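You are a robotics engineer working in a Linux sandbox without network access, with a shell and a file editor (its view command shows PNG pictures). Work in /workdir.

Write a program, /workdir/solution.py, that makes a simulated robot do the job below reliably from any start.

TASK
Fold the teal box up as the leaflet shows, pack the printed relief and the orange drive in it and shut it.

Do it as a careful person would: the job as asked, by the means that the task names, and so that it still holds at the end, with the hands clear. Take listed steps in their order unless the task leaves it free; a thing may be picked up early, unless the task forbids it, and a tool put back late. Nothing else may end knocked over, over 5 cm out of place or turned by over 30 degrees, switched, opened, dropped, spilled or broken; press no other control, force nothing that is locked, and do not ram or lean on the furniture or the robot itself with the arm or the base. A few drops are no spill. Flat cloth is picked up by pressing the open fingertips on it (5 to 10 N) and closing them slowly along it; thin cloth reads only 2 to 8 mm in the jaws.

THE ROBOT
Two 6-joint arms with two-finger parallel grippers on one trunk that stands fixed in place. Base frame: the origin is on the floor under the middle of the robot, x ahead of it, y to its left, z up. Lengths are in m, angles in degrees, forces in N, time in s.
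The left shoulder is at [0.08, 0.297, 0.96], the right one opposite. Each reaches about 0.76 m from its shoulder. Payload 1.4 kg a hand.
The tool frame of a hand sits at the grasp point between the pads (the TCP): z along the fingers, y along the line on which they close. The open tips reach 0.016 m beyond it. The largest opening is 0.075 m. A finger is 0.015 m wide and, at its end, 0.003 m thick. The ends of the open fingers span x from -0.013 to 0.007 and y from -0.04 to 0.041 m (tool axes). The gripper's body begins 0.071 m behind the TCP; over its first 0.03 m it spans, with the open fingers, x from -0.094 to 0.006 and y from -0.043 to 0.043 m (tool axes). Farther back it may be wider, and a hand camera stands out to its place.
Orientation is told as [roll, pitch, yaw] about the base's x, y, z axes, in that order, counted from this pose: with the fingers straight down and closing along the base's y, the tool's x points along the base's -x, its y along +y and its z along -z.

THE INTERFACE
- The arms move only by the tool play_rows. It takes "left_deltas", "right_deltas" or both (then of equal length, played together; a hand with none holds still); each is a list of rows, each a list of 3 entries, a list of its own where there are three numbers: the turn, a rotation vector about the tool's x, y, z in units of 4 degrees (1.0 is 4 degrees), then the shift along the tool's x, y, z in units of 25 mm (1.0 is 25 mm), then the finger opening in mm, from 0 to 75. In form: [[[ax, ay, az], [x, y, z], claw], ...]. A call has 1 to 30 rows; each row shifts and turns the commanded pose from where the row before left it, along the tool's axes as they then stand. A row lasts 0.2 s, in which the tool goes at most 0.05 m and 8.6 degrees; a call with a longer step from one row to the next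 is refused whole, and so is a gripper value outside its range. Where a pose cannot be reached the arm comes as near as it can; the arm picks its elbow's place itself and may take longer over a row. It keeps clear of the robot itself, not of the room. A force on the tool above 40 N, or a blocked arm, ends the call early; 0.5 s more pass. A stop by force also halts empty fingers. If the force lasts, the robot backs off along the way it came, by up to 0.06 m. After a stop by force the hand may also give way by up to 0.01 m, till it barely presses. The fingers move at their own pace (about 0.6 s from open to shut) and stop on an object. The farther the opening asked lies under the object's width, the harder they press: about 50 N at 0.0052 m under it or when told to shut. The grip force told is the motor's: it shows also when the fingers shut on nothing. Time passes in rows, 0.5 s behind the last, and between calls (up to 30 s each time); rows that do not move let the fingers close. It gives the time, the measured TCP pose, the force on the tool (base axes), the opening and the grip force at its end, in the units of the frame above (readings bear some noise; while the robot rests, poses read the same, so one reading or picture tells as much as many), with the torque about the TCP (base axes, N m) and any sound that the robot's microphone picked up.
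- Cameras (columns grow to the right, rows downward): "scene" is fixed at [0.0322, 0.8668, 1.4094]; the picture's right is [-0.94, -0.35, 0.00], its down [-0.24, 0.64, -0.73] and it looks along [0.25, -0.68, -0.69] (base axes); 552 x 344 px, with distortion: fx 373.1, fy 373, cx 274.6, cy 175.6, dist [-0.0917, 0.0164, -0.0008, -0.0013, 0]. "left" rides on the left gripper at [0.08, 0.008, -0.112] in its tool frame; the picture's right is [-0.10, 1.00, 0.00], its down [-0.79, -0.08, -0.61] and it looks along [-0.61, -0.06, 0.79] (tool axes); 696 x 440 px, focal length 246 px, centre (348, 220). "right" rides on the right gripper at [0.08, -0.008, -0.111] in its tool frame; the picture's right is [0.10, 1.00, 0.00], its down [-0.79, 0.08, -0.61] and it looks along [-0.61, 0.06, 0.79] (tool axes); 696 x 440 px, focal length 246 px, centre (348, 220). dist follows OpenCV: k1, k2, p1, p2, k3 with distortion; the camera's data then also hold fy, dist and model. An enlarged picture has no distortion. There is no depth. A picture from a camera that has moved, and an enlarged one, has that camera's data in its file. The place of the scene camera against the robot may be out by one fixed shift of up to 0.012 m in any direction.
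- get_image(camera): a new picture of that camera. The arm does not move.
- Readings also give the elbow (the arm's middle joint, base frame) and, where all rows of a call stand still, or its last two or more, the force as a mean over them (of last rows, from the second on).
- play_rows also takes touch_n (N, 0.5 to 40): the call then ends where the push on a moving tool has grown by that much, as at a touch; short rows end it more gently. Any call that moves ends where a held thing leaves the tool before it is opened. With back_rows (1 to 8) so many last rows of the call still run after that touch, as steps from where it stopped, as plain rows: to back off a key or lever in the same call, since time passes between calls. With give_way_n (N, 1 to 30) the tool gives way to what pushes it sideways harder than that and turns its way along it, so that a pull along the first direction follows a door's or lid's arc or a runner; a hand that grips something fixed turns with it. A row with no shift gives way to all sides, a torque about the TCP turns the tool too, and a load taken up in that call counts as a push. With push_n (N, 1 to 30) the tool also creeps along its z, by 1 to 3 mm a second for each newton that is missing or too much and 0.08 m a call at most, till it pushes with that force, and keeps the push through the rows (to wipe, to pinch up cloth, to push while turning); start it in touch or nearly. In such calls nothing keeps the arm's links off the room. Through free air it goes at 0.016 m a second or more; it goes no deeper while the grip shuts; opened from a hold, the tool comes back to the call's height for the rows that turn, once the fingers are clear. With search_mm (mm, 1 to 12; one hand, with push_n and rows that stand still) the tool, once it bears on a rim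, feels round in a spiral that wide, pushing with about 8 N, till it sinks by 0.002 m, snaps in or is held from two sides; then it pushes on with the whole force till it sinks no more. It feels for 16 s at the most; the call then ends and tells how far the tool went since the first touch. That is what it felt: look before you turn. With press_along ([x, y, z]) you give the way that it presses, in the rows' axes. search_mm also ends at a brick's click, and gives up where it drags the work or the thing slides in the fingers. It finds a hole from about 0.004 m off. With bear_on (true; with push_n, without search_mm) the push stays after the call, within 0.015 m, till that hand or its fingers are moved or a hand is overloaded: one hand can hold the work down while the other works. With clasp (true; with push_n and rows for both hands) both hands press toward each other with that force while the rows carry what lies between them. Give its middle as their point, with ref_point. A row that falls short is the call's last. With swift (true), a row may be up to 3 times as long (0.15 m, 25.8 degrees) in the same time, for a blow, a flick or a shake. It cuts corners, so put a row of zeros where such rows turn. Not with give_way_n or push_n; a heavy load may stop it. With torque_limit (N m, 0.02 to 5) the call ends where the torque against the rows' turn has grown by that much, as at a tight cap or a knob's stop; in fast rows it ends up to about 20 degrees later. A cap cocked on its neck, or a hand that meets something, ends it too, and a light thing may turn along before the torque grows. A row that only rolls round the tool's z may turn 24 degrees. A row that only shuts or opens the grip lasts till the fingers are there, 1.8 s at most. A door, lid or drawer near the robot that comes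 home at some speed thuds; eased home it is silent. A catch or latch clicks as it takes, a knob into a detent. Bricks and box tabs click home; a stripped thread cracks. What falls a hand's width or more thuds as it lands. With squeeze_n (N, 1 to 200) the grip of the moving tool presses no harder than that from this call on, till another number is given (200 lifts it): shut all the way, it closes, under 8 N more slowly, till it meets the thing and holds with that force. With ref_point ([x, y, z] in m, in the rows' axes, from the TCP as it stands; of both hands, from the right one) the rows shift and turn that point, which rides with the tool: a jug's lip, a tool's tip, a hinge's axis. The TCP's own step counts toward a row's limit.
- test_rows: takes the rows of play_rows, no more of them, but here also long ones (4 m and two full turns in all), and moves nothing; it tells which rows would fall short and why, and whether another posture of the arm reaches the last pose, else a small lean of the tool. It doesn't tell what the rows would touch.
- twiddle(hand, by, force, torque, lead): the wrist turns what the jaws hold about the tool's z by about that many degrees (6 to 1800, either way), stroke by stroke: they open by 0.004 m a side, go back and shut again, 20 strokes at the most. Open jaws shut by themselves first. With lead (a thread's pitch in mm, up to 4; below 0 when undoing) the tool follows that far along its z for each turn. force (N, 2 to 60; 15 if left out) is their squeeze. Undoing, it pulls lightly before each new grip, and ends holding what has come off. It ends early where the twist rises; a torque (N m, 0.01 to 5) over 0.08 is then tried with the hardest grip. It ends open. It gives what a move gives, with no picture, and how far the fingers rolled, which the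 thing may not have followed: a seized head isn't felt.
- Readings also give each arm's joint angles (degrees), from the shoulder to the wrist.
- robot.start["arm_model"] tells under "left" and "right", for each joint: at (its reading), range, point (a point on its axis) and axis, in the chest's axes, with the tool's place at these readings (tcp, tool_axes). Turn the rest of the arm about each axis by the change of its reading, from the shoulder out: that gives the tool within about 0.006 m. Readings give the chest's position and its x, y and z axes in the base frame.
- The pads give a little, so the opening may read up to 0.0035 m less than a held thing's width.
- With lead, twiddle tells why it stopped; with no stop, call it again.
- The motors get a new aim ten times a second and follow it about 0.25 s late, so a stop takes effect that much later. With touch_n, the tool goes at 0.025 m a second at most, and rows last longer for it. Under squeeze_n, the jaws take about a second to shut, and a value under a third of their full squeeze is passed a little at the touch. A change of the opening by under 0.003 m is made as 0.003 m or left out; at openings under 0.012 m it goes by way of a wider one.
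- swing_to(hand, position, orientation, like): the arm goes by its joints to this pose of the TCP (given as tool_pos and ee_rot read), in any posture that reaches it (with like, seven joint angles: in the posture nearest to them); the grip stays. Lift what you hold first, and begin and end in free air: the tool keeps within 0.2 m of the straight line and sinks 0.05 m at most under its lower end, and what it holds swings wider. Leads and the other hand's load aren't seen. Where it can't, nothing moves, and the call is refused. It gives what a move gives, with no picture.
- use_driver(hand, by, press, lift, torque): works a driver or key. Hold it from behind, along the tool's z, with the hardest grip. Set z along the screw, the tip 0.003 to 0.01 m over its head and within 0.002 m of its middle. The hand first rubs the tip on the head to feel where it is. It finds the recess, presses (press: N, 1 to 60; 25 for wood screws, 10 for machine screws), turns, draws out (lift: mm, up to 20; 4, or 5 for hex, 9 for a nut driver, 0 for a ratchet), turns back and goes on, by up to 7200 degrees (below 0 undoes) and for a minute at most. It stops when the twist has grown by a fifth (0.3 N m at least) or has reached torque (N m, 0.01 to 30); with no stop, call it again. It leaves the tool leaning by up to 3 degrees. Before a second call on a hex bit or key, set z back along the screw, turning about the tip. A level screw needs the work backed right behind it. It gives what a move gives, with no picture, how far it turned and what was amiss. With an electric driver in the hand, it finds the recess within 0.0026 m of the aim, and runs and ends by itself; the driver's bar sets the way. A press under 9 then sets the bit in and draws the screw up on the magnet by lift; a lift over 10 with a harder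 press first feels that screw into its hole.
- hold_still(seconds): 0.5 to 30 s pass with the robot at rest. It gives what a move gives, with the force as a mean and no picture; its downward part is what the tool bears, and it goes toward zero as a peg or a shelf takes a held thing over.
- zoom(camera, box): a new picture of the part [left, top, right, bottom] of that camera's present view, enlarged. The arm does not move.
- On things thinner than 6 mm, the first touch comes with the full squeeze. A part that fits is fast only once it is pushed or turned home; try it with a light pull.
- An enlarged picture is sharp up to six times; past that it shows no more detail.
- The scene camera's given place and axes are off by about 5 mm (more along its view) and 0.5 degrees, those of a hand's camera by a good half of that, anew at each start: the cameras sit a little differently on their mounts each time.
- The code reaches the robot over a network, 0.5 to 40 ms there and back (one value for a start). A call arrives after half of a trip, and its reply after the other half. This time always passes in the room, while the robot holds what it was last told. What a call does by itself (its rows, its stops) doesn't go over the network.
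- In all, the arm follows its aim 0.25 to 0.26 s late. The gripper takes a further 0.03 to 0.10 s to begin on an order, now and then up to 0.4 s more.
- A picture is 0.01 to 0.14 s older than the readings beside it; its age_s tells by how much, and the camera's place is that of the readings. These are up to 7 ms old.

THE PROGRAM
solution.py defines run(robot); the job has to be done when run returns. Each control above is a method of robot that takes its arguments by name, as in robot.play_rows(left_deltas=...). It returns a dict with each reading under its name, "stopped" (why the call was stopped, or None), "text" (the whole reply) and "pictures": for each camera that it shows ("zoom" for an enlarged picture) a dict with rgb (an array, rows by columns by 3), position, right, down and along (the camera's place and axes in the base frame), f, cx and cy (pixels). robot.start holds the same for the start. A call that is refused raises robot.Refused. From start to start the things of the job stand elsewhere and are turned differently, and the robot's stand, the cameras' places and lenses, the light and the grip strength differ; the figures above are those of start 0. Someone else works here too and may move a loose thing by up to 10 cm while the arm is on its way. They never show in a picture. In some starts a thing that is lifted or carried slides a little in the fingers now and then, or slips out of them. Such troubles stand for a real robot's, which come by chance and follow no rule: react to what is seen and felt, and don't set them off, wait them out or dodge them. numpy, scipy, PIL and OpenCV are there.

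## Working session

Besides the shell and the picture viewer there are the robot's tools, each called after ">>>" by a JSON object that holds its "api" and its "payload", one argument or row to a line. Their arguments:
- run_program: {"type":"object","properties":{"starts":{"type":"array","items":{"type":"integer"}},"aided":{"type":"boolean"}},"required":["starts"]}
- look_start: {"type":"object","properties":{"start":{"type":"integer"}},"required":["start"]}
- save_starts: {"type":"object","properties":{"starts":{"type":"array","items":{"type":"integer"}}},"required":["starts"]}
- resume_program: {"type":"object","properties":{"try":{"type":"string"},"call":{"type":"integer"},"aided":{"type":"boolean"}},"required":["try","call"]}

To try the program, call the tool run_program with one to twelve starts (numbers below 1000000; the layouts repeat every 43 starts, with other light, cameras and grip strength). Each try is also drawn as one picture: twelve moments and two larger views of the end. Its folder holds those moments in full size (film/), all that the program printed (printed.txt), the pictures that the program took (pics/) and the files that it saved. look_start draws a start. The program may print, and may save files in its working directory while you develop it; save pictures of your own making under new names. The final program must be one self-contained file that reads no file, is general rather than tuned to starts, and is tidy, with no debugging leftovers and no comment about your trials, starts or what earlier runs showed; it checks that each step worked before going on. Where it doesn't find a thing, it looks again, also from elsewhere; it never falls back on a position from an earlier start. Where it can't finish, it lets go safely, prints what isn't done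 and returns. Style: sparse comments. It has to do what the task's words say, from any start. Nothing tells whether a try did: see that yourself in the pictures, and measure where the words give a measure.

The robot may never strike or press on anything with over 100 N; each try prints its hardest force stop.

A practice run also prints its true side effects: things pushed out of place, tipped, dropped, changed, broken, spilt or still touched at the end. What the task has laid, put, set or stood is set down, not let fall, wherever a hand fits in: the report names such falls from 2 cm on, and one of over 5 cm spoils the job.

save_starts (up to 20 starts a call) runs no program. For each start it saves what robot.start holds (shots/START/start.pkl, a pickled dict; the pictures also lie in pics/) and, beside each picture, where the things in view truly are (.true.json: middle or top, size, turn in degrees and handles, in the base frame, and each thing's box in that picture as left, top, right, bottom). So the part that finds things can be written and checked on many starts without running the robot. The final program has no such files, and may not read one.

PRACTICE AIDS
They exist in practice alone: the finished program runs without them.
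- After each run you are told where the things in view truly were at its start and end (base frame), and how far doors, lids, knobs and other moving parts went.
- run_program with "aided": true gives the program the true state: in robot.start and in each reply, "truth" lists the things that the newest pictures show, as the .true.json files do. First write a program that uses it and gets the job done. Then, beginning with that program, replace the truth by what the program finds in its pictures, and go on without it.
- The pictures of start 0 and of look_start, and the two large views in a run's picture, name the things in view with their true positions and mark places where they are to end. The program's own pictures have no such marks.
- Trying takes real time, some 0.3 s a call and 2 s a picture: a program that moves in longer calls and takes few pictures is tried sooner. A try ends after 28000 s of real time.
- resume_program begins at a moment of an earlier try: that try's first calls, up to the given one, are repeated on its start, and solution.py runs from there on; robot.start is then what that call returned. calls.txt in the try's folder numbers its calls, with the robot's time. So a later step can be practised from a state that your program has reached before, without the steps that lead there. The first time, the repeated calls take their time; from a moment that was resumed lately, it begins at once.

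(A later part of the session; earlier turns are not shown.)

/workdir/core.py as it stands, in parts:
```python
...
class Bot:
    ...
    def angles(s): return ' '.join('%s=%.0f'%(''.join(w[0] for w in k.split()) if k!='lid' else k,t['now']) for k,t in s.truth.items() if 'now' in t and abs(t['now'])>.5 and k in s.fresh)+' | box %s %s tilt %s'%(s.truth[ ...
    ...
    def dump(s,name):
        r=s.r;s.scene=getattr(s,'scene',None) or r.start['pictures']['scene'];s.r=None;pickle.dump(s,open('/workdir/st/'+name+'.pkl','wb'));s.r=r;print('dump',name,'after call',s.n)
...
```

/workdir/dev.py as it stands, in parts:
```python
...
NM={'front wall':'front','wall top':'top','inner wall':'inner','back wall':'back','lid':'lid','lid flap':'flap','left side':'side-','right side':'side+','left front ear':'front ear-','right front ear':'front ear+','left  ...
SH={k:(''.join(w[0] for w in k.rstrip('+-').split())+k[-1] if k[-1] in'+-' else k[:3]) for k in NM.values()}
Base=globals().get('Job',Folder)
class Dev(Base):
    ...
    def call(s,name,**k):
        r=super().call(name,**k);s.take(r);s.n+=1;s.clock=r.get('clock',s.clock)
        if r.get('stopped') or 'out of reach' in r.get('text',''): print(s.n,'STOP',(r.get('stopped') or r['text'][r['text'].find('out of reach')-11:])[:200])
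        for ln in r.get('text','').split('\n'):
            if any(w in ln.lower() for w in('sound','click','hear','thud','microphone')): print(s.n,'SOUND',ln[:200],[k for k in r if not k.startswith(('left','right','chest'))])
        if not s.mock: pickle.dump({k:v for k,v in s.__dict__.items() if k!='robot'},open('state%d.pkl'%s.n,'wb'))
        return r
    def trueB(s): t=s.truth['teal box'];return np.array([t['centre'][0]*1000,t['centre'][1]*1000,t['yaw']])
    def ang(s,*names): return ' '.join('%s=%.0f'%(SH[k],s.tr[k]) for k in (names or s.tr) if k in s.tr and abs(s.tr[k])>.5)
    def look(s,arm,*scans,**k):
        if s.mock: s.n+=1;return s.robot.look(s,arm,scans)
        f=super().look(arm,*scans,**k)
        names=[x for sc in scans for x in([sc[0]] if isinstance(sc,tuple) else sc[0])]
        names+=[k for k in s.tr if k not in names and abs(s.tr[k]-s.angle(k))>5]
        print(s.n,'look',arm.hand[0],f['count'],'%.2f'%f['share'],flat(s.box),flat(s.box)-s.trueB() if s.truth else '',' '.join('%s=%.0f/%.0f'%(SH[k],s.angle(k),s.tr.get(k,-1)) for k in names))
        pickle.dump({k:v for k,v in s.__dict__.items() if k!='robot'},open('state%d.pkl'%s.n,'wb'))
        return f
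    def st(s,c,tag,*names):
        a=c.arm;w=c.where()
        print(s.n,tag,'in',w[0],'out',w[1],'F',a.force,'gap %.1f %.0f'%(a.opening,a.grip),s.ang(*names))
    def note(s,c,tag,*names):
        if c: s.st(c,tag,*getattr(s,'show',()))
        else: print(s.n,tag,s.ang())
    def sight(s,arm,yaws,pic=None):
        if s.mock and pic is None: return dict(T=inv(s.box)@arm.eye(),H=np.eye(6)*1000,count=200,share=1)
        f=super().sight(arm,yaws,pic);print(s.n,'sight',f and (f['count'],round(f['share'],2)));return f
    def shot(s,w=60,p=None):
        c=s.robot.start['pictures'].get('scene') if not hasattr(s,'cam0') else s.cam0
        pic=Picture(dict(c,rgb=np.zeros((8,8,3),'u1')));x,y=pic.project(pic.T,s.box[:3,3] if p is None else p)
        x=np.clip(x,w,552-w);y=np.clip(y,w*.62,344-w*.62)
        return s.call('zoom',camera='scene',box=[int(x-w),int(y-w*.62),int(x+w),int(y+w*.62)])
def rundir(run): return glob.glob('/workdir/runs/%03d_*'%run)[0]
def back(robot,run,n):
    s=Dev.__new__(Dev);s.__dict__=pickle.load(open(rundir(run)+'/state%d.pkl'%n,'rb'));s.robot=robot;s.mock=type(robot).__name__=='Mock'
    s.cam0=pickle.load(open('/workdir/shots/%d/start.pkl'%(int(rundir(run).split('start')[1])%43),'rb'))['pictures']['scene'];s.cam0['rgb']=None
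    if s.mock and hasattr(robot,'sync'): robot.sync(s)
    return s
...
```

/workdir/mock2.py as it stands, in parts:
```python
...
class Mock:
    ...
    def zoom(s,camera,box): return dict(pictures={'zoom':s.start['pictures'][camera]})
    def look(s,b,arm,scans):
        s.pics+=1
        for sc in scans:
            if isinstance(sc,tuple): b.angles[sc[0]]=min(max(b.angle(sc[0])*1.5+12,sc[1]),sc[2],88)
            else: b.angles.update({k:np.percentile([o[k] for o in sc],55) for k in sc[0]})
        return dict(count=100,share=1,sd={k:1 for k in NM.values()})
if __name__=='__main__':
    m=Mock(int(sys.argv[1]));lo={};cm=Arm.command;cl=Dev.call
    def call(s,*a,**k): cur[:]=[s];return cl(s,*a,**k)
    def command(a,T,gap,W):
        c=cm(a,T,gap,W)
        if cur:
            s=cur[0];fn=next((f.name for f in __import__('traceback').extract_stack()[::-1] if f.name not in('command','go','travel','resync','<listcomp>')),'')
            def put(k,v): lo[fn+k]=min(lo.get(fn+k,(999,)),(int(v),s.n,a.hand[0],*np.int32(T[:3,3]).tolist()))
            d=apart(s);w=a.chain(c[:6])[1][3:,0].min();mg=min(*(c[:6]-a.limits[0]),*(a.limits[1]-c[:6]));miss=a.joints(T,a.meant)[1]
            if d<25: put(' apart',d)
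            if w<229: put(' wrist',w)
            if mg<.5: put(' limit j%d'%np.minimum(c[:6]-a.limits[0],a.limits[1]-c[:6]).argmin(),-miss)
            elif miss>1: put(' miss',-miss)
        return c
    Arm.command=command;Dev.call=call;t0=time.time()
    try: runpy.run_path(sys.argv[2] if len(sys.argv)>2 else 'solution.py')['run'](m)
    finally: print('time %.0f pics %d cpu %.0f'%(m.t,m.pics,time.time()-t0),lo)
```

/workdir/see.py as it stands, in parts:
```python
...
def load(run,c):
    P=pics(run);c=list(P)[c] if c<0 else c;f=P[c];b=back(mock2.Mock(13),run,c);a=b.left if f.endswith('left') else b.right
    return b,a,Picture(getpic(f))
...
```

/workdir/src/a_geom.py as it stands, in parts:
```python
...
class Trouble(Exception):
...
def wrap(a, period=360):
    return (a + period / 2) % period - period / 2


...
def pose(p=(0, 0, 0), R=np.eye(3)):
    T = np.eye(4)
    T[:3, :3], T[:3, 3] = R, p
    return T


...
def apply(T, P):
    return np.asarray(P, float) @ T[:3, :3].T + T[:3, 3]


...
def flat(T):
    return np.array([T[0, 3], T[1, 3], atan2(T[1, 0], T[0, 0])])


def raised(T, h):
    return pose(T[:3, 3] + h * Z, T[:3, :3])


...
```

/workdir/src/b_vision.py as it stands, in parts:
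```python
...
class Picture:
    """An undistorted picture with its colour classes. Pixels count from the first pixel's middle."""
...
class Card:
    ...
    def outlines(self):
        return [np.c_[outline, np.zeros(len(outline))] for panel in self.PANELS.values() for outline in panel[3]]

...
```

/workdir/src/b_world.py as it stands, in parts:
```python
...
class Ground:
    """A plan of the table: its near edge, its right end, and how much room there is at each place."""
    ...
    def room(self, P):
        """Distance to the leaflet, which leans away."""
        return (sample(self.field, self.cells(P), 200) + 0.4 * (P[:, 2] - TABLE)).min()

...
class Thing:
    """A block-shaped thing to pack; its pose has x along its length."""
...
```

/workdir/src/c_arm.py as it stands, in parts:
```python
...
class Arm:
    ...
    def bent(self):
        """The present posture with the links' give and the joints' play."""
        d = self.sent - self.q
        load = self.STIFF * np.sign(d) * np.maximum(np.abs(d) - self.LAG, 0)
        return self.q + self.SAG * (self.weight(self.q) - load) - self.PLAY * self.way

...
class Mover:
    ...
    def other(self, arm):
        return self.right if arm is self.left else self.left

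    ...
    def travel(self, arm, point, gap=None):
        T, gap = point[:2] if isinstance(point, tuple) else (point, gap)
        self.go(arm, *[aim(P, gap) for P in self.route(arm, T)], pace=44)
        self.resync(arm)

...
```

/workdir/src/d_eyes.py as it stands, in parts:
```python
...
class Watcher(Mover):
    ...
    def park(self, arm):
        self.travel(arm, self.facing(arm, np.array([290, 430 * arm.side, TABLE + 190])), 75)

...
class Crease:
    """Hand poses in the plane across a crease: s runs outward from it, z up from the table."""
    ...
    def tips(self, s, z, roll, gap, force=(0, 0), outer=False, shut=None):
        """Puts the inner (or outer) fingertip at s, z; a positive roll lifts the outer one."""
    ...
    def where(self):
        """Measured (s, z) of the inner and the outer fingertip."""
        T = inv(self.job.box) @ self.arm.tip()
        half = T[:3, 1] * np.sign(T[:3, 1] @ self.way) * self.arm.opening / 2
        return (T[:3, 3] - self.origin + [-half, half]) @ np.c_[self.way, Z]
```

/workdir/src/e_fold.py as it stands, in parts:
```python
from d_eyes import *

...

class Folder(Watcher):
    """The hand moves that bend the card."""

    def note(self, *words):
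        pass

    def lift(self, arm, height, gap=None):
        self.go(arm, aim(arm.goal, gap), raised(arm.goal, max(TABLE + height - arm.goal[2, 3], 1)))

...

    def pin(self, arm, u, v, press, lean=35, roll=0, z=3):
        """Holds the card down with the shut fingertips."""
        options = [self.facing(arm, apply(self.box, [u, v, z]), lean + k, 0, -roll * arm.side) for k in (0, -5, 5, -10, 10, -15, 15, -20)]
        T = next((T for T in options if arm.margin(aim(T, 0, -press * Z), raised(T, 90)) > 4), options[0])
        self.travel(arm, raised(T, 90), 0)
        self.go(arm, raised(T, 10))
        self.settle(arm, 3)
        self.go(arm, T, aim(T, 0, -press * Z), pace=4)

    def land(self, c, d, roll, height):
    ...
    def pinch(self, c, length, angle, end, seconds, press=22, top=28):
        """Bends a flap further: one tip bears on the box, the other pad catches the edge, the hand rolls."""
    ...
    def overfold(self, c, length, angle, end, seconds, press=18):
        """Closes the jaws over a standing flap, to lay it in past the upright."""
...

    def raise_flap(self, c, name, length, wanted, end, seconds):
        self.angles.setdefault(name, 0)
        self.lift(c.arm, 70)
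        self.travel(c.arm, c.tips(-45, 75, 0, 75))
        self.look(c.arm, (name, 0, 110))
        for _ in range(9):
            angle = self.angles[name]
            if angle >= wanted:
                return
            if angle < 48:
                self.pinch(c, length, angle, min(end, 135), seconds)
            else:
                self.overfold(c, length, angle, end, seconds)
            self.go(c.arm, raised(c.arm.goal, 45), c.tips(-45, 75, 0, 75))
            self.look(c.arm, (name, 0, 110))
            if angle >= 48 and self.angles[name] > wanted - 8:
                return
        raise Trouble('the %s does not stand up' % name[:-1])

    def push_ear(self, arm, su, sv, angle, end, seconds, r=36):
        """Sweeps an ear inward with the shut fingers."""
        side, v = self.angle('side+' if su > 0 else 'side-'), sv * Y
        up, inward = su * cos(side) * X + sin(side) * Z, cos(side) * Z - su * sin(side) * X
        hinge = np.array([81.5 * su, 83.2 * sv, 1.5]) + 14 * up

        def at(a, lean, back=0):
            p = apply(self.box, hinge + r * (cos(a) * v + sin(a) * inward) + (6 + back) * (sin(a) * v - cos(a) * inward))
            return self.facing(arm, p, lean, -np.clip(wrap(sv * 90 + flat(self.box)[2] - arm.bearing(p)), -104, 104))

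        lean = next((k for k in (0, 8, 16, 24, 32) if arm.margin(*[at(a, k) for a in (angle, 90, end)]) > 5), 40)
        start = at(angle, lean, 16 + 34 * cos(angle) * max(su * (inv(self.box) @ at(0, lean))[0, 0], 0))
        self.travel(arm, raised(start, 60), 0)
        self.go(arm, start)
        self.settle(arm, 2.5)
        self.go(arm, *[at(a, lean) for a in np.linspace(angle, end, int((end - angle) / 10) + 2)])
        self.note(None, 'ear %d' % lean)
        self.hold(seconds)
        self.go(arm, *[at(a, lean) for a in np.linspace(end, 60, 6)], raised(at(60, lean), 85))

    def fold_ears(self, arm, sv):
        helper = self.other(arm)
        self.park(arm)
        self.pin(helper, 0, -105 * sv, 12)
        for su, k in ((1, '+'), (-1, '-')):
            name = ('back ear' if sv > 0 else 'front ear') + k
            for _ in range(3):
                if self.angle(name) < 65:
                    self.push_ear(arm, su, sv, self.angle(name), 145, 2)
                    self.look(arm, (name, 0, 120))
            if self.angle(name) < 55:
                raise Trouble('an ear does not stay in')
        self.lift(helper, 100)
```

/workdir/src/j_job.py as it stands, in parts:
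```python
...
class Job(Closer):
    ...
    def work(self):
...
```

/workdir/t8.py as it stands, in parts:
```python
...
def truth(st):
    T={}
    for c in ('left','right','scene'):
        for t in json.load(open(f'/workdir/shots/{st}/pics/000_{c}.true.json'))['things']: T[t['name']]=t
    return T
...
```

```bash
            span = ahead(knee + 22 * ray(slope + flap) + 2.5 * ray(slope + flap - 90)) - inner
            return c.tips(*inner, atan2(span[1], span[0]), norm(span), -force * ray(180 - slope))

        lid = min(self.angle('back', 'lid') - 91, 66)
        self.go(arm, on(lid, 16, -18, 65))
        self.look(arm, ('lid', 45, 80), span=20)
        self.go(arm, on(lid, 16, -18, 65), on(68, 0, -18, 65), pace=10)
        self.note(c, 'take')
        self.go(stop.arm, raised(stop.arm.goal, 15), stop.tips(45, 100, -30, 0), stop.tips(35, 30, -12, 0), stop.tips(25, 6, -12, 0))
        self.settle(stop.arm)
        self.go(stop.arm, stop.tips(6, 5, -12, 0), stop.tips(6, -3, -12, 0), *[stop.tips(6, -2, -12, 0, (0, -k)) for k in (3, 8, 15)], pace=5)
        self.note(stop, 'stop')
        self.go(arm, on(68, 2, 2, 65))
        self.look(arm, ('lid', 60, 78))
        rest = bent = min(self.angle('flap'), 70)
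        self.go(arm, on(68, 2, 2, 65), astride(159, rest - 12))
        for flap, force in ((102, 4), (108, 5.5), (114, 7), (120, 8.5)):
            self.go(arm, *[astride(160, a, force * (a - rest) / (flap - rest)) for a in np.linspace(bent, flap, int((flap - bent) / 7) + 2)],
                    *[astride(slope, flap, force) for slope in (160, 163, 166, 169, 171)], squeeze_n=30)
            self.note(c, 'tuck')
            if arm.miss()[2] < 6:
                self.go(arm, on(81, 4, -30, 40), on(82, 3, -15, 36), on(90, 2, 0, 30, 2), *[on(90, 0, 0, 30, 8)] * 3, pace=6)
                self.note(c, 'pressed')
                self.hold(8)
                break
            self.go(arm, astride(166, flap, force), astride(160, flap, force))
            bent = flap
        else:
            self.go(arm, astride(159, rest - 12), on(68, 2, 2, 65))
        self.go(stop.arm, stop.tips(8, 0, -12, 0), stop.tips(16, 5, -12, 0), stop.tips(50, 60, -12, 0), stop.tips(90, 130, -12, 0))
        self.go(arm, arm.goal, raised(arm.goal, 30), on(55, 25, -10, 65), pace=10)

    def shut(self):
        left, right = self.arms
        for _ in range(5):
            slope = self.angle('back', 'lid')
            if slope > 174:
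                return
            if slope < 125:
                self.steady()
                if slope < 10:
                    self.lift(left, 100)
                    self.travel(left, self.crease('flap')[0].tips(-45, 75, 0, 75))
                    self.look(left, ('flap', 30, 100))
                    self.raise_lid()
                    self.look(left, combinations(back=range(0, 45, 3), lid=(0, 6)))
                    if self.angle('back', 'lid') < 10:
                        self.lift(right, 100)
                        continue
                self.swing_lid()
                out = -self.box[:3, 1]
                self.go(right, right.goal, *[pose(k * out + h * Z) @ right.goal for k, h in ((10, 8), (50, 30), (60, 90))])
            self.tuck()
            self.hold(3)
            self.look(right, combinations(back=(78, 84, 89), lid=range(45, 97, 3)))
        raise Trouble('the lid does not stay shut')
E
cat > src/j_job.py <<'E'
from i_lid import *


class Job(Closer):

    def prepare(self):
        views = self.find_box()
        self.park(self.right)
        self.calibrate(self.left, views)
        self.park(self.left)
        self.calibrate(self.right, [])
        self.survey()

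    def fold_sides(self):
        names = ['side+', 'side-', 'wing+', 'wing-']
        for k, name in enumerate(names[:2]):
            if self.angle(name) < 72:
                self.stage(*map(self.flap_need, names[k:]), self.front_need(), within=None if self.angles else 10)
                self.park(self.right)
                self.raise_flap(name, 76, 72, 140, 15)

    def tuck_ears(self):
        self.stage(self.front_need())
        self.fold_ears(1, 88, 163, 4)
        self.fold_ears(-1, 65, 145, 2)

    def build_front(self):
        self.lift(self.left, 120)
        self.park(self.left)
        self.search(self.things)
        self.clear([self.box])
        self.fold_front()

    def crease_lid(self):
        self.lift(self.right, 120)
        self.park(self.right)
        for name, *how in (('wing+', 88, 87, 161, 8), ('wing-', 88, 87, 163, 8), ('flap', 48, 48, 105, 2)):
            if self.angle(name) < how[0]:
                self.stage(self.flap_need(name), self.flap_need('wing-'), self.pack_need(), *self.lid_needs())
                self.raise_flap(name, *how)

    def slots(self):
        return [self.box @ pose([u, 2, 3], rot(Z, 90)) for u in (33, -33)]

    def pack_need(self):
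        return self.right, [raised(self.grip(self.slots()[0], 35), h) for h in (0, 65)], corners((0,), (0,), (0,))

    def packed(self, thing):
        u, v, _ = np.abs(apply(inv(self.box), apply(thing.pose, thing.corners)) - [0, 2, 0]).max(0)
        return max(u, v) < 69

    def inspect(self):
        """Looks into the box from above."""
        arm = self.left
        self.lift(arm, 130)
        self.travel(arm, self.facing(arm, apply(self.box, [0, 25, 150]), -8), 75)
        self.look(arm)
        pic, inside = self.picture(arm), norm(Ground.GRID - self.box[:3, 3], axis=2) < 75
        for thing in self.things:
            found = thing.find(pic, arm.eye(), inside, 3)
            self.note(None, thing, found)
            if found:
                thing.pose = found[2]
            elif self.packed(thing):
                thing.pose = None
        self.park(arm)
        self.search([thing for thing in self.things if thing.pose is None])

    def pack(self):
        self.stage(self.pack_need(), *self.lid_needs())
        self.inspect()
        for _ in range(12):
            loose = [thing for thing in self.things if not self.packed(thing)]
            if not loose:
                return
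            thing = min(loose, key=lambda thing: thing.pose[0, 3])
            self.locate(thing)
            free = [Q for Q in self.slots() if thing.distance(Q, self.others(thing)) > 3]
            if self.carry(thing, free, (30, 35, 25, 40), 58):
                self.lift(self.right, 120)
                self.park(self.right)
                self.inspect()
            else:
                self.shift_aside(thing, [self.box])
        raise Trouble('the things are not in the box')

    def recover(self):
        """Sets down what is held, and draws both hands back."""
        for arm in self.arms[::-1]:
            try:
                arm.goal = arm.tip(arm.meant)
                if arm is self.right and self.held and arm.opening > 45:
                    self.bring(*self.held, 62)
                    self.put(self.held[0])
                self.held = None
                self.go(arm, *[aim(arm.goal, min(arm.opening + 8, 75))] * 2, arm.goal @ pose(-55 * Z), pace=12)
                self.lift(arm, 150)
                self.park(arm)
            except Trouble as trouble:
                print('While drawing back:', trouble)

    def work(self):
        steps = [(self.prepare, 'find the box and the things'), (self.fold_sides, 'raise the sides'),
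                 (self.tuck_ears, 'fold the ears in'), (self.build_front, 'roll the front wall over'),
                 (self.crease_lid, 'raise the wings and the flap'), (self.pack, 'pack the relief and the drive'),
                 (self.shut, 'shut the lid')]
        for k, (step, _) in enumerate(steps):
            for _ in range(4):
                try:
                    step()
                    break
                except Trouble as trouble:
                    print('Trouble:', trouble)
                    self.recover()
            else:
                print('Not done:', '; '.join(words for _, words in steps[k:]))
                return
        for arm in self.arms:
            self.lift(arm, 130)
            self.park(arm)
        print('The box is folded, packed and shut.')


def run(robot):
    Job(robot).work()
E
sed -i 's/^import cv2$/import itertools\n\nimport cv2/' src/a_geom.py; cat src/a_geom.py | head -12
```

```text
bash: line 366: git: command not found
"""Folds the teal mailer, packs the relief and the drive, and shuts it. Lengths are in mm."""
import itertools

import cv2
import numpy as np
from numpy.linalg import inv, norm
from scipy.ndimage import map_coordinates
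from scipy.optimize import least_squares
from scipy.spatial.transform import Rotation

TABLE = 740.0
X, Y, Z = np.eye(3)bash: git: command not found
Traceback (most recent call last):
  File "<stdin>", line 1, in <module>
FileNotFoundError: [Errno 2] No such file or directory: '/workdir/src/g_fold.py'
```

```bash
cd /workdir && rm -f .gitignore && cp src/e_fold.py st/e_fold_old.py && mv src/e_fold.py src/g_fold.py && python3 - <<'E'
s=open('/workdir/src/g_fold.py').read()
i=s.index("    def note(self");j=s.index("    def pin(self")
s=s[:i]+s[j:]
s=s.replace("from d_eyes import *","from f_stage import *").replace("class Folder(Watcher):","class Folder(Stager):")
s=s.replace("""        self.go(arm, T, aim(T, 0, -press * Z), pace=4)
""","""        self.go(arm, raised(T, -3), aim(T, 0, -press * Z), pace=4)
""")
i=s.index("    def raise_flap(");j=s.index("    def push_ear(")
s=s[:i]+'''    def crease(self, name):
        """The crease of a flap that one hand can raise, and the flap's length."""
        s = -1 if name[-1] == '-' else 1
        at, way, flip, length = {'side': ([81.5 * s, 30], [s, 0], s, 41.8), 'wing': ([77.1 * s, 221], [s, 0], -s, 33.5),
                                 'flap': ([0, 292.5], [0, 1], 1, 32)}[name[:4]]
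        return Crease(self, self.left, at, way, flip), length

    def flap_need(self, name):
        c, length = self.crease(name)
        way = [c.tips(length - 69, 3, -3, 75, (0, -22)), c.tips(-44, 3, 28, 50, (0, -22))]
        return c.arm, way, c.origin + (length + 14) * c.way + np.outer([-15, 15], np.cross(Z, c.way))

    def raise_flap(self, name, wanted, enough, end, seconds):
        """Bends a flap again and again until it stays up."""
        (c, length), folds = self.crease(name), 0
        self.angles.setdefault(name, 0)
        self.lift(c.arm, 70)
        self.travel(c.arm, c.tips(-45, 75, 0, 75))
        self.look(c.arm, (name, 0, 110))
        for _ in range(11):
            angle = self.angles[name]
            if angle >= (enough if folds else wanted) or folds == 4:
                break
            if angle < 48:
                self.pinch(c, length, angle, min(end, 135), seconds)
            else:
                self.overfold(c, length, angle, min(end + 4 * folds * (end > 150), 170), min(seconds * (1 + folds), 25))
                folds += 1
            self.go(c.arm, raised(c.arm.goal, 45), c.tips(-45, 75, 0, 75))
            self.look(c.arm, (name, 0, 110))
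        if self.angles[name] < enough - 4:
            raise Trouble('the %s does not stay up' % name.strip('+-'))

'''+s[j:]
i=s.index("    def fold_ears(")
s=s[:i]+'''    def fold_ears(self, sv, wanted, end, seconds):
        arm = self.left if sv > 0 else self.right
        helper, names = self.other(arm), [('back ear' if sv > 0 else 'front ear') + k for k in '+-']
        self.lift(arm, 120)
        self.park(arm)
        self.pin(helper, 0, -105 * sv, 12)
        for su, name in zip((1, -1), names):
            for attempt in range(3):
                if self.angle(name) < wanted:
                    self.push_ear(arm, su, sv, self.angle(name), min(end + 5 * attempt, 170), seconds * (1 + attempt))
                    self.look(arm, (name, 0, 120))
        self.lift(helper, 100)
        if min(map(self.angle, names)) < wanted - 8:
            raise Trouble('an ear does not stay in')
'''
open('/workdir/src/g_fold.py','w').write(s)

s=open('/workdir/dev.py').read()
s=s.replace("Base=globals().get('Job',Folder)","Base=Job")
i=s.index("    def note(s,c,tag");j=s.index("    def sight(")
s=s[:i]+'''    def note(s,c,tag,*names):
        if isinstance(tag,Thing):
            f=names[0];t=s.truth.get('printed relief' if tag.name=='relief' else 'orange drive')
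            d=flat(f[2])-[t['centre'][0]*1000,t['centre'][1]*1000,t['yaw']] if f and t else np.zeros(3);d[2]=wrap(d[2],180)
            print(s.n,'spy',tag.name,f and '%.2f %.2f %s %s'%(f[0],f[1],flat(f[2]),d))
        elif c: s.st(c,tag,*s.changed())
        else: print(s.n,tag,s.ang(*s.changed()))
    def changed(s):
        last=s.__dict__.setdefault('last',{});ch=[k for k in s.tr if abs(s.tr[k]-last.get(k,0))>1.5];last.update({k:s.tr[k] for k in ch});return ch or ['none']
    def save(s):
        if not s.mock: pickle.dump({k:(v if k!='views' else []) for k,v in s.__dict__.items() if k not in('robot','ground')},open('state%d.pkl'%s.n,'wb'))
        if not s.mock and getattr(s,'ground',None) and not os.path.exists('ground.pkl'): pickle.dump(s.ground,open('ground.pkl','wb'))
'''+s[j:]
s=s.replace("if not s.mock: pickle.dump({k:v for k,v in s.__dict__.items() if k!='robot'},open('state%d.pkl'%s.n,'wb'))","s.save()").replace("pickle.dump({k:v for k,v in s.__dict__.items() if k!='robot'},open('state%d.pkl'%s.n,'wb'))","s.save()")
s=s.replace("s.robot=robot;s.mock=type(robot).__name__=='Mock'\n","s.robot=robot;s.mock=type(robot).__name__=='Mock'\n    g=rundir(run)+'/ground.pkl';s.ground=pickle.load(open(g,'rb')) if os.path.exists(g) else None\n")
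s=s.replace("""        for ln in r.get('text','').split('\\n'):
            if any(w in ln.lower() for w in('sound','click','hear','thud','microphone')): print(s.n,'SOUND',ln[:200],[k for k in r if not k.startswith(('left','right','chest'))])
""","""        if r.get('heard'): print(s.n,'SOUND',r['heard'])
""")
s=s.replace("def rundir(run)","""def traced(name):
    def f(s,*a,**k):
        print(s.n,'>>',name,*[x.name if isinstance(x,Thing) else x if isinstance(x,str) else flat(x) for x in a if isinstance(x,(Thing,str)) or getattr(x,'shape',0)==(4,4)],'t=%.0f'%s.clock);s.save()
        r=getattr(Base,name)(s,*a,**k)
        if name=='survey': print('ground',s.ground.edge,s.ground.end,[next((x for x in range(400,900,5) if s.ground.room(np.array([[x,y,TABLE]]))<=0),0) for y in (-100,20,170,360)])
        return r
    setattr(Dev,name,f)
for k in 'survey fold_sides tuck_ears build_front crease_lid pack shut recover drag pull take put raise_flap poke rise roll_over seat steady raise_lid swing_lid tuck'.split(): traced(k)
def rundir(run)""")
open('/workdir/dev.py','w').write(s)

s=open('/workdir/mock2.py').read()
i=s.index("    def look(s,b,arm,scans):");j=s.index("if __name__")
s=s[:i]+'''    def look(s,b,arm,scans):
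        s.pics+=1
        for sc in scans:
            if isinstance(sc,tuple): b.angles[sc[0]]=min(max(b.angle(sc[0])*1.5+25,sc[1]),sc[2],67 if sc[0]=='lid' else 61 if sc[0]=='flap' else 90)
            elif len(sc)>1: b.angles.update({k:np.percentile([o[k] for o in sc],55) for k in sc[0]})
            else: b.angles.update(sc[0])
            if not isinstance(sc,tuple):
                if 'inner' in sc[0] and len(sc)>300: b.angles.update(front=90,top=85,inner=95);b.clicks+=1
                if 'back' in sc[0] and len(sc)>40: b.angles.update(back=89,lid=91)
        return dict(count=100,share=1,sd={k:1 for k in NM.values()})
def fake(m):
    from t8 import P
    T={t['name']:t for t in m.start['truth']};st=int(sys.argv[1])
    def find_box(s): s.box=P(T['teal box']);return [(s.left.bent(),s.sight(s.left,0))]
    def spy(s,thing,pic,eye,share=0):
        if thing.pose is None: thing.pose=P(T['printed relief' if thing.name=='relief' else 'orange drive'])
        return True
    def find(t,*a): return (1,1,t.pose) if a[2][tuple(np.int32((t.pose[:2,3]-Ground.CORNER)/5))] else None
    init=Ground.__init__
    def ground(g,views,box):
        sc=Picture(m.start['pictures']['scene']);init(g,[(sc,sc.T)],box);g.edge=min(g.edge,apply(box,np.vstack(CARD.outlines()))[:,0].min()-5);g.end=min(-350,min(T[k]['centre'][1]*1000-80 for k in('printed relief','orange drive')))
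        g.field=np.where(Ground.GRID[...,0]<480,np.maximum(g.field,480-Ground.GRID[...,0]),g.field)
    slide=Dev.slide
    def sl(s,arm,path,*a): slide(s,arm,path,*a);return path[-1]@inv(path[0])
    rd=Arm.read
    def read(a,r):
        rd(a,r)
        if a.hand=='right' and abs(a.opening-40)<.01: a.opening=50
    Dev.find_box=find_box;Dev.spy=spy;Thing.find=find;Ground.__init__=ground;Dev.slide=sl;Dev.adjust=lambda s,a,v,b:b;Arm.read=read
    pic=Picture(m.start['pictures']['left']);Dev.picture=lambda s,*a:s.views.append((pic,s.left,s.left.q)) or pic
'''+s[j:]
s=s.replace("m=Mock(int(sys.argv[1]));","m=Mock(int(sys.argv[1]));fake(m);")
open('/workdir/mock2.py','w').write(s)
E
cat > solution.py <<'E'
import sys; sys.path.insert(0,'/workdir')
from dev import *
def run(robot):
    Dev(robot).work()
E
cp solution.py st/full.py; python3 mock2.py 13 2>&1 | grep -vE " (sq|roll|over|rock|overfold|a|c) in" | cut -c1-220 | tail -70
```

```text
time 0 pics 0 cpu 0 {}
Traceback (most recent call last):
  File "/workdir/mock2.py", line 76, in <module>
    try: runpy.run_path(sys.argv[2] if len(sys.argv)>2 else 'solution.py')['run'](m)
         ~~~~~~~~~~~~~~~~~~~~~~~~~~~~~~~~~~~~~~~~~~~~~~~~~~~~~~~~~~~~~~~~~~~~~~~~^^^
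  File "solution.py", line 4, in run
    Dev(robot).work()
    ~~~^^^^^^^
  File "/workdir/dev.py", line 13, in __init__
    s.truth={};s.tr={};s.take(robot.start);s.mock=type(robot).__name__=='Mock';s.clock=0;super().__init__(robot)
                       ~~~~~~^^^^^^^^^^^^^
  File "/workdir/dev.py", line 59, in f
    print(s.n,'>>',name,*[x.name if isinstance(x,Thing) else x if isinstance(x,str) else flat(x) for x in a if isinstance(x,(Thing,str)) or getattr(x,'shape',0)==(4,4)],'t=%.0f'%s.clock);s.save()
                                                                                                                                                                                  ^^^^^^^
AttributeError: 'Dev' object has no attribute 'clock'. Did you mean: 'look'?
```

```bash
cd /workdir; ls; wc -l src/*.py dev.py mock2.py; cat dev.py; cat chk.sh; cat solution.py
```

```text
__pycache__
cal1.pkl
cal1.py
cal2.py
cal3.py
chk.sh
conv.py
core.py
dev.py
dev0.py
flatfit.py
geo0.py
hist.py
kin.py
maps.py
maps2.py
mock.py
mock2.py
mont.py
ov.py
p2.py
p3.py
pics
prim.py
rect0.py
runs
see.py
shots
solution.py
src
st
start0
t1.py
t10.py
t2.py
t3.py
t4.py
t5.py
t6.py
t7.py
t8.py
t9.py
tab.py
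v
   94 src/a_geom.py
  275 src/b_vision.py
  107 src/b_world.py
  249 src/c_arm.py
  128 src/d_eyes.py
  213 src/e_things.py
   82 src/f_stage.py
  146 src/g_fold.py
  119 src/h_front.py
  131 src/i_lid.py
  125 src/j_job.py
   83 dev.py
   77 mock2.py
 1829 total
import sys,glob,pickle,json,time
sys.path.insert(0,'/workdir/src')
import importlib,os
top=importlib.import_module(sorted(os.path.basename(f)[:-3] for f in glob.glob('/workdir/src/?_*.py'))[-1])
globals().update({k:v for k,v in vars(top).items() if not k.startswith('__')})
np.set_printoptions(linewidth=200,suppress=True,precision=1)
NM={'front wall':'front','wall top':'top','inner wall':'inner','back wall':'back','lid':'lid','lid flap':'flap','left side':'side-','right side':'side+','left front ear':'front ear-','right front ear':'front ear+','left back ear':'back ear-','right back ear':'back ear+','left lid wing':'wing-','right lid wing':'wing+'}
SH={k:(''.join(w[0] for w in k.rstrip('+-').split())+k[-1] if k[-1] in'+-' else k[:3]) for k in NM.values()}
Base=Job
class Dev(Base):
    n=0
    def __init__(s,robot):
        s.truth={};s.tr={};s.take(robot.start);s.mock=type(robot).__name__=='Mock';s.clock=0;super().__init__(robot)
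    def take(s,r):
        for t in r.get('truth',[]):
            k=t['name'].replace('teal box ','');s.truth[k]=t
            if k in NM: s.tr[NM[k]]=t['now']
    def call(s,name,**k):
        r=super().call(name,**k);s.take(r);s.n+=1;s.clock=r.get('clock',s.clock)
        if r.get('stopped') or 'out of reach' in r.get('text',''): print(s.n,'STOP',(r.get('stopped') or r['text'][r['text'].find('out of reach')-11:])[:200])
        if r.get('heard'): print(s.n,'SOUND',r['heard'])
        s.save()
        return r
    def trueB(s): t=s.truth['teal box'];return np.array([t['centre'][0]*1000,t['centre'][1]*1000,t['yaw']])
    def ang(s,*names): return ' '.join('%s=%.0f'%(SH[k],s.tr[k]) for k in (names or s.tr) if k in s.tr and abs(s.tr[k])>.5)
    def look(s,arm,*scans,**k):
        if s.mock: s.n+=1;return s.robot.look(s,arm,scans)
        f=super().look(arm,*scans,**k)
        names=[x for sc in scans for x in([sc[0]] if isinstance(sc,tuple) else sc[0])]
        names+=[k for k in s.tr if k not in names and abs(s.tr[k]-s.angle(k))>5]
        print(s.n,'look',arm.hand[0],f['count'],'%.2f'%f['share'],flat(s.box),flat(s.box)-s.trueB() if s.truth else '',' '.join('%s=%.0f/%.0f'%(SH[k],s.angle(k),s.tr.get(k,-1)) for k in names))
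        s.save()
        return f
    def st(s,c,tag,*names):
        a=c.arm;w=c.where()
        print(s.n,tag,'in',w[0],'out',w[1],'F',a.force,'gap %.1f %.0f'%(a.opening,a.grip),s.ang(*names))
    def note(s,c,tag,*names):
        if isinstance(tag,Thing):
            f=names[0];t=s.truth.get('printed relief' if tag.name=='relief' else 'orange drive')
            d=flat(f[2])-[t['centre'][0]*1000,t['centre'][1]*1000,t['yaw']] if f and t else np.zeros(3);d[2]=wrap(d[2],180)
            print(s.n,'spy',tag.name,f and '%.2f %.2f %s %s'%(f[0],f[1],flat(f[2]),d))
        elif c: s.st(c,tag,*s.changed())
        else: print(s.n,tag,s.ang(*s.changed()))
    def changed(s):
        last=s.__dict__.setdefault('last',{});ch=[k for k in s.tr if abs(s.tr[k]-last.get(k,0))>1.5];last.update({k:s.tr[k] for k in ch});return ch or ['none']
    def save(s):
        if not s.mock: pickle.dump({k:(v if k!='views' else []) for k,v in s.__dict__.items() if k not in('robot','ground')},open('state%d.pkl'%s.n,'wb'))
        if not s.mock and getattr(s,'ground',None) and not os.path.exists('ground.pkl'): pickle.dump(s.ground,open('ground.pkl','wb'))
    def sight(s,arm,yaws,pic=None):
        if s.mock and pic is None: return dict(T=inv(s.box)@arm.eye(),H=np.eye(6)*1000,count=200,share=1)
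        f=super().sight(arm,yaws,pic);print(s.n,'sight',f and (f['count'],round(f['share'],2)));return f
    def shot(s,w=60,p=None):
        c=s.robot.start['pictures'].get('scene') if not hasattr(s,'cam0') else s.cam0
        pic=Picture(dict(c,rgb=np.zeros((8,8,3),'u1')));x,y=pic.project(pic.T,s.box[:3,3] if p is None else p)
        x=np.clip(x,w,552-w);y=np.clip(y,w*.62,344-w*.62)
        return s.call('zoom',camera='scene',box=[int(x-w),int(y-w*.62),int(x+w),int(y+w*.62)])
def traced(name):
    def f(s,*a,**k):
        print(s.n,'>>',name,*[x.name if isinstance(x,Thing) else x if isinstance(x,str) else flat(x) for x in a if isinstance(x,(Thing,str)) or getattr(x,'shape',0)==(4,4)],'t=%.0f'%s.clock);s.save()
        r=getattr(Base,name)(s,*a,**k)
        if name=='survey': print('ground',s.ground.edge,s.ground.end,[next((x for x in range(400,900,5) if s.ground.room(np.array([[x,y,TABLE]]))<=0),0) for y in (-100,20,170,360)])
        return r
    setattr(Dev,name,f)
for k in 'survey fold_sides tuck_ears build_front crease_lid pack shut recover drag pull take put raise_flap poke rise roll_over seat steady raise_lid swing_lid tuck'.split(): traced(k)
def rundir(run): return glob.glob('/workdir/runs/%03d_*'%run)[0]
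def back(robot,run,n):
    s=Dev.__new__(Dev);s.__dict__=pickle.load(open(rundir(run)+'/state%d.pkl'%n,'rb'));s.robot=robot;s.mock=type(robot).__name__=='Mock'
    g=rundir(run)+'/ground.pkl';s.ground=pickle.load(open(g,'rb')) if os.path.exists(g) else None
    s.cam0=pickle.load(open('/workdir/shots/%d/start.pkl'%(int(rundir(run).split('start')[1])%43),'rb'))['pictures']['scene'];s.cam0['rgb']=None
    if s.mock and hasattr(robot,'sync'): robot.sync(s)
    return s
def getpic(f):
    p=json.load(open(f+'.json'));p['rgb']=cv2.imread(f+'.png')[:,:,::-1].copy();return p
def balls(a):
    T=a.goal;g=a.gap/2;B=[]
    for sy in (1,-1):
        for h,r,xs in ((4,5,(0,)),(14,7,(-1,-11)),(28,8,(-2,-14,-26)),(44,11,(-5,-22,-40)),(62,14,(-8,-32,-56,-78))): B+=[(x,sy*(g+r*.6),-h,r) for x in xs]
    B+=[(x,y,-100,20) for x in (-12,-44,-76) for y in (-30,0,30)]+[(-44,0,z,36) for z in (-135,-170,-205)]+[(80,0,-128,22),(45,0,-140,12),(10,0,-150,12)]
    B=np.array(B,float);F,P,A=a.chain(a.meant)
    arm=[np.r_[P[3],50],np.r_[P[4],45]]+[np.r_[P[3]+(P[2]-P[3])*t,42] for t in (.25,.5,.75,1)]
    return np.vstack([np.c_[apply(T,B[:,:3]),B[:,3]],arm])
def apart(s):
    A,C=balls(s.left),balls(s.right);return (norm(A[:,None,:3]-C[:,:3],axis=2)-A[:,None,3]-C[:,3]).min()
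python3 mock2.py ${1:-13} $2 2>&1| grep -E "Error|Refused|^time|Trouble|Stopped|line [0-9]+, in|not done" | tail -8
import sys; sys.path.insert(0,'/workdir')
from dev import *
def run(robot):
    Dev(robot).work()
```

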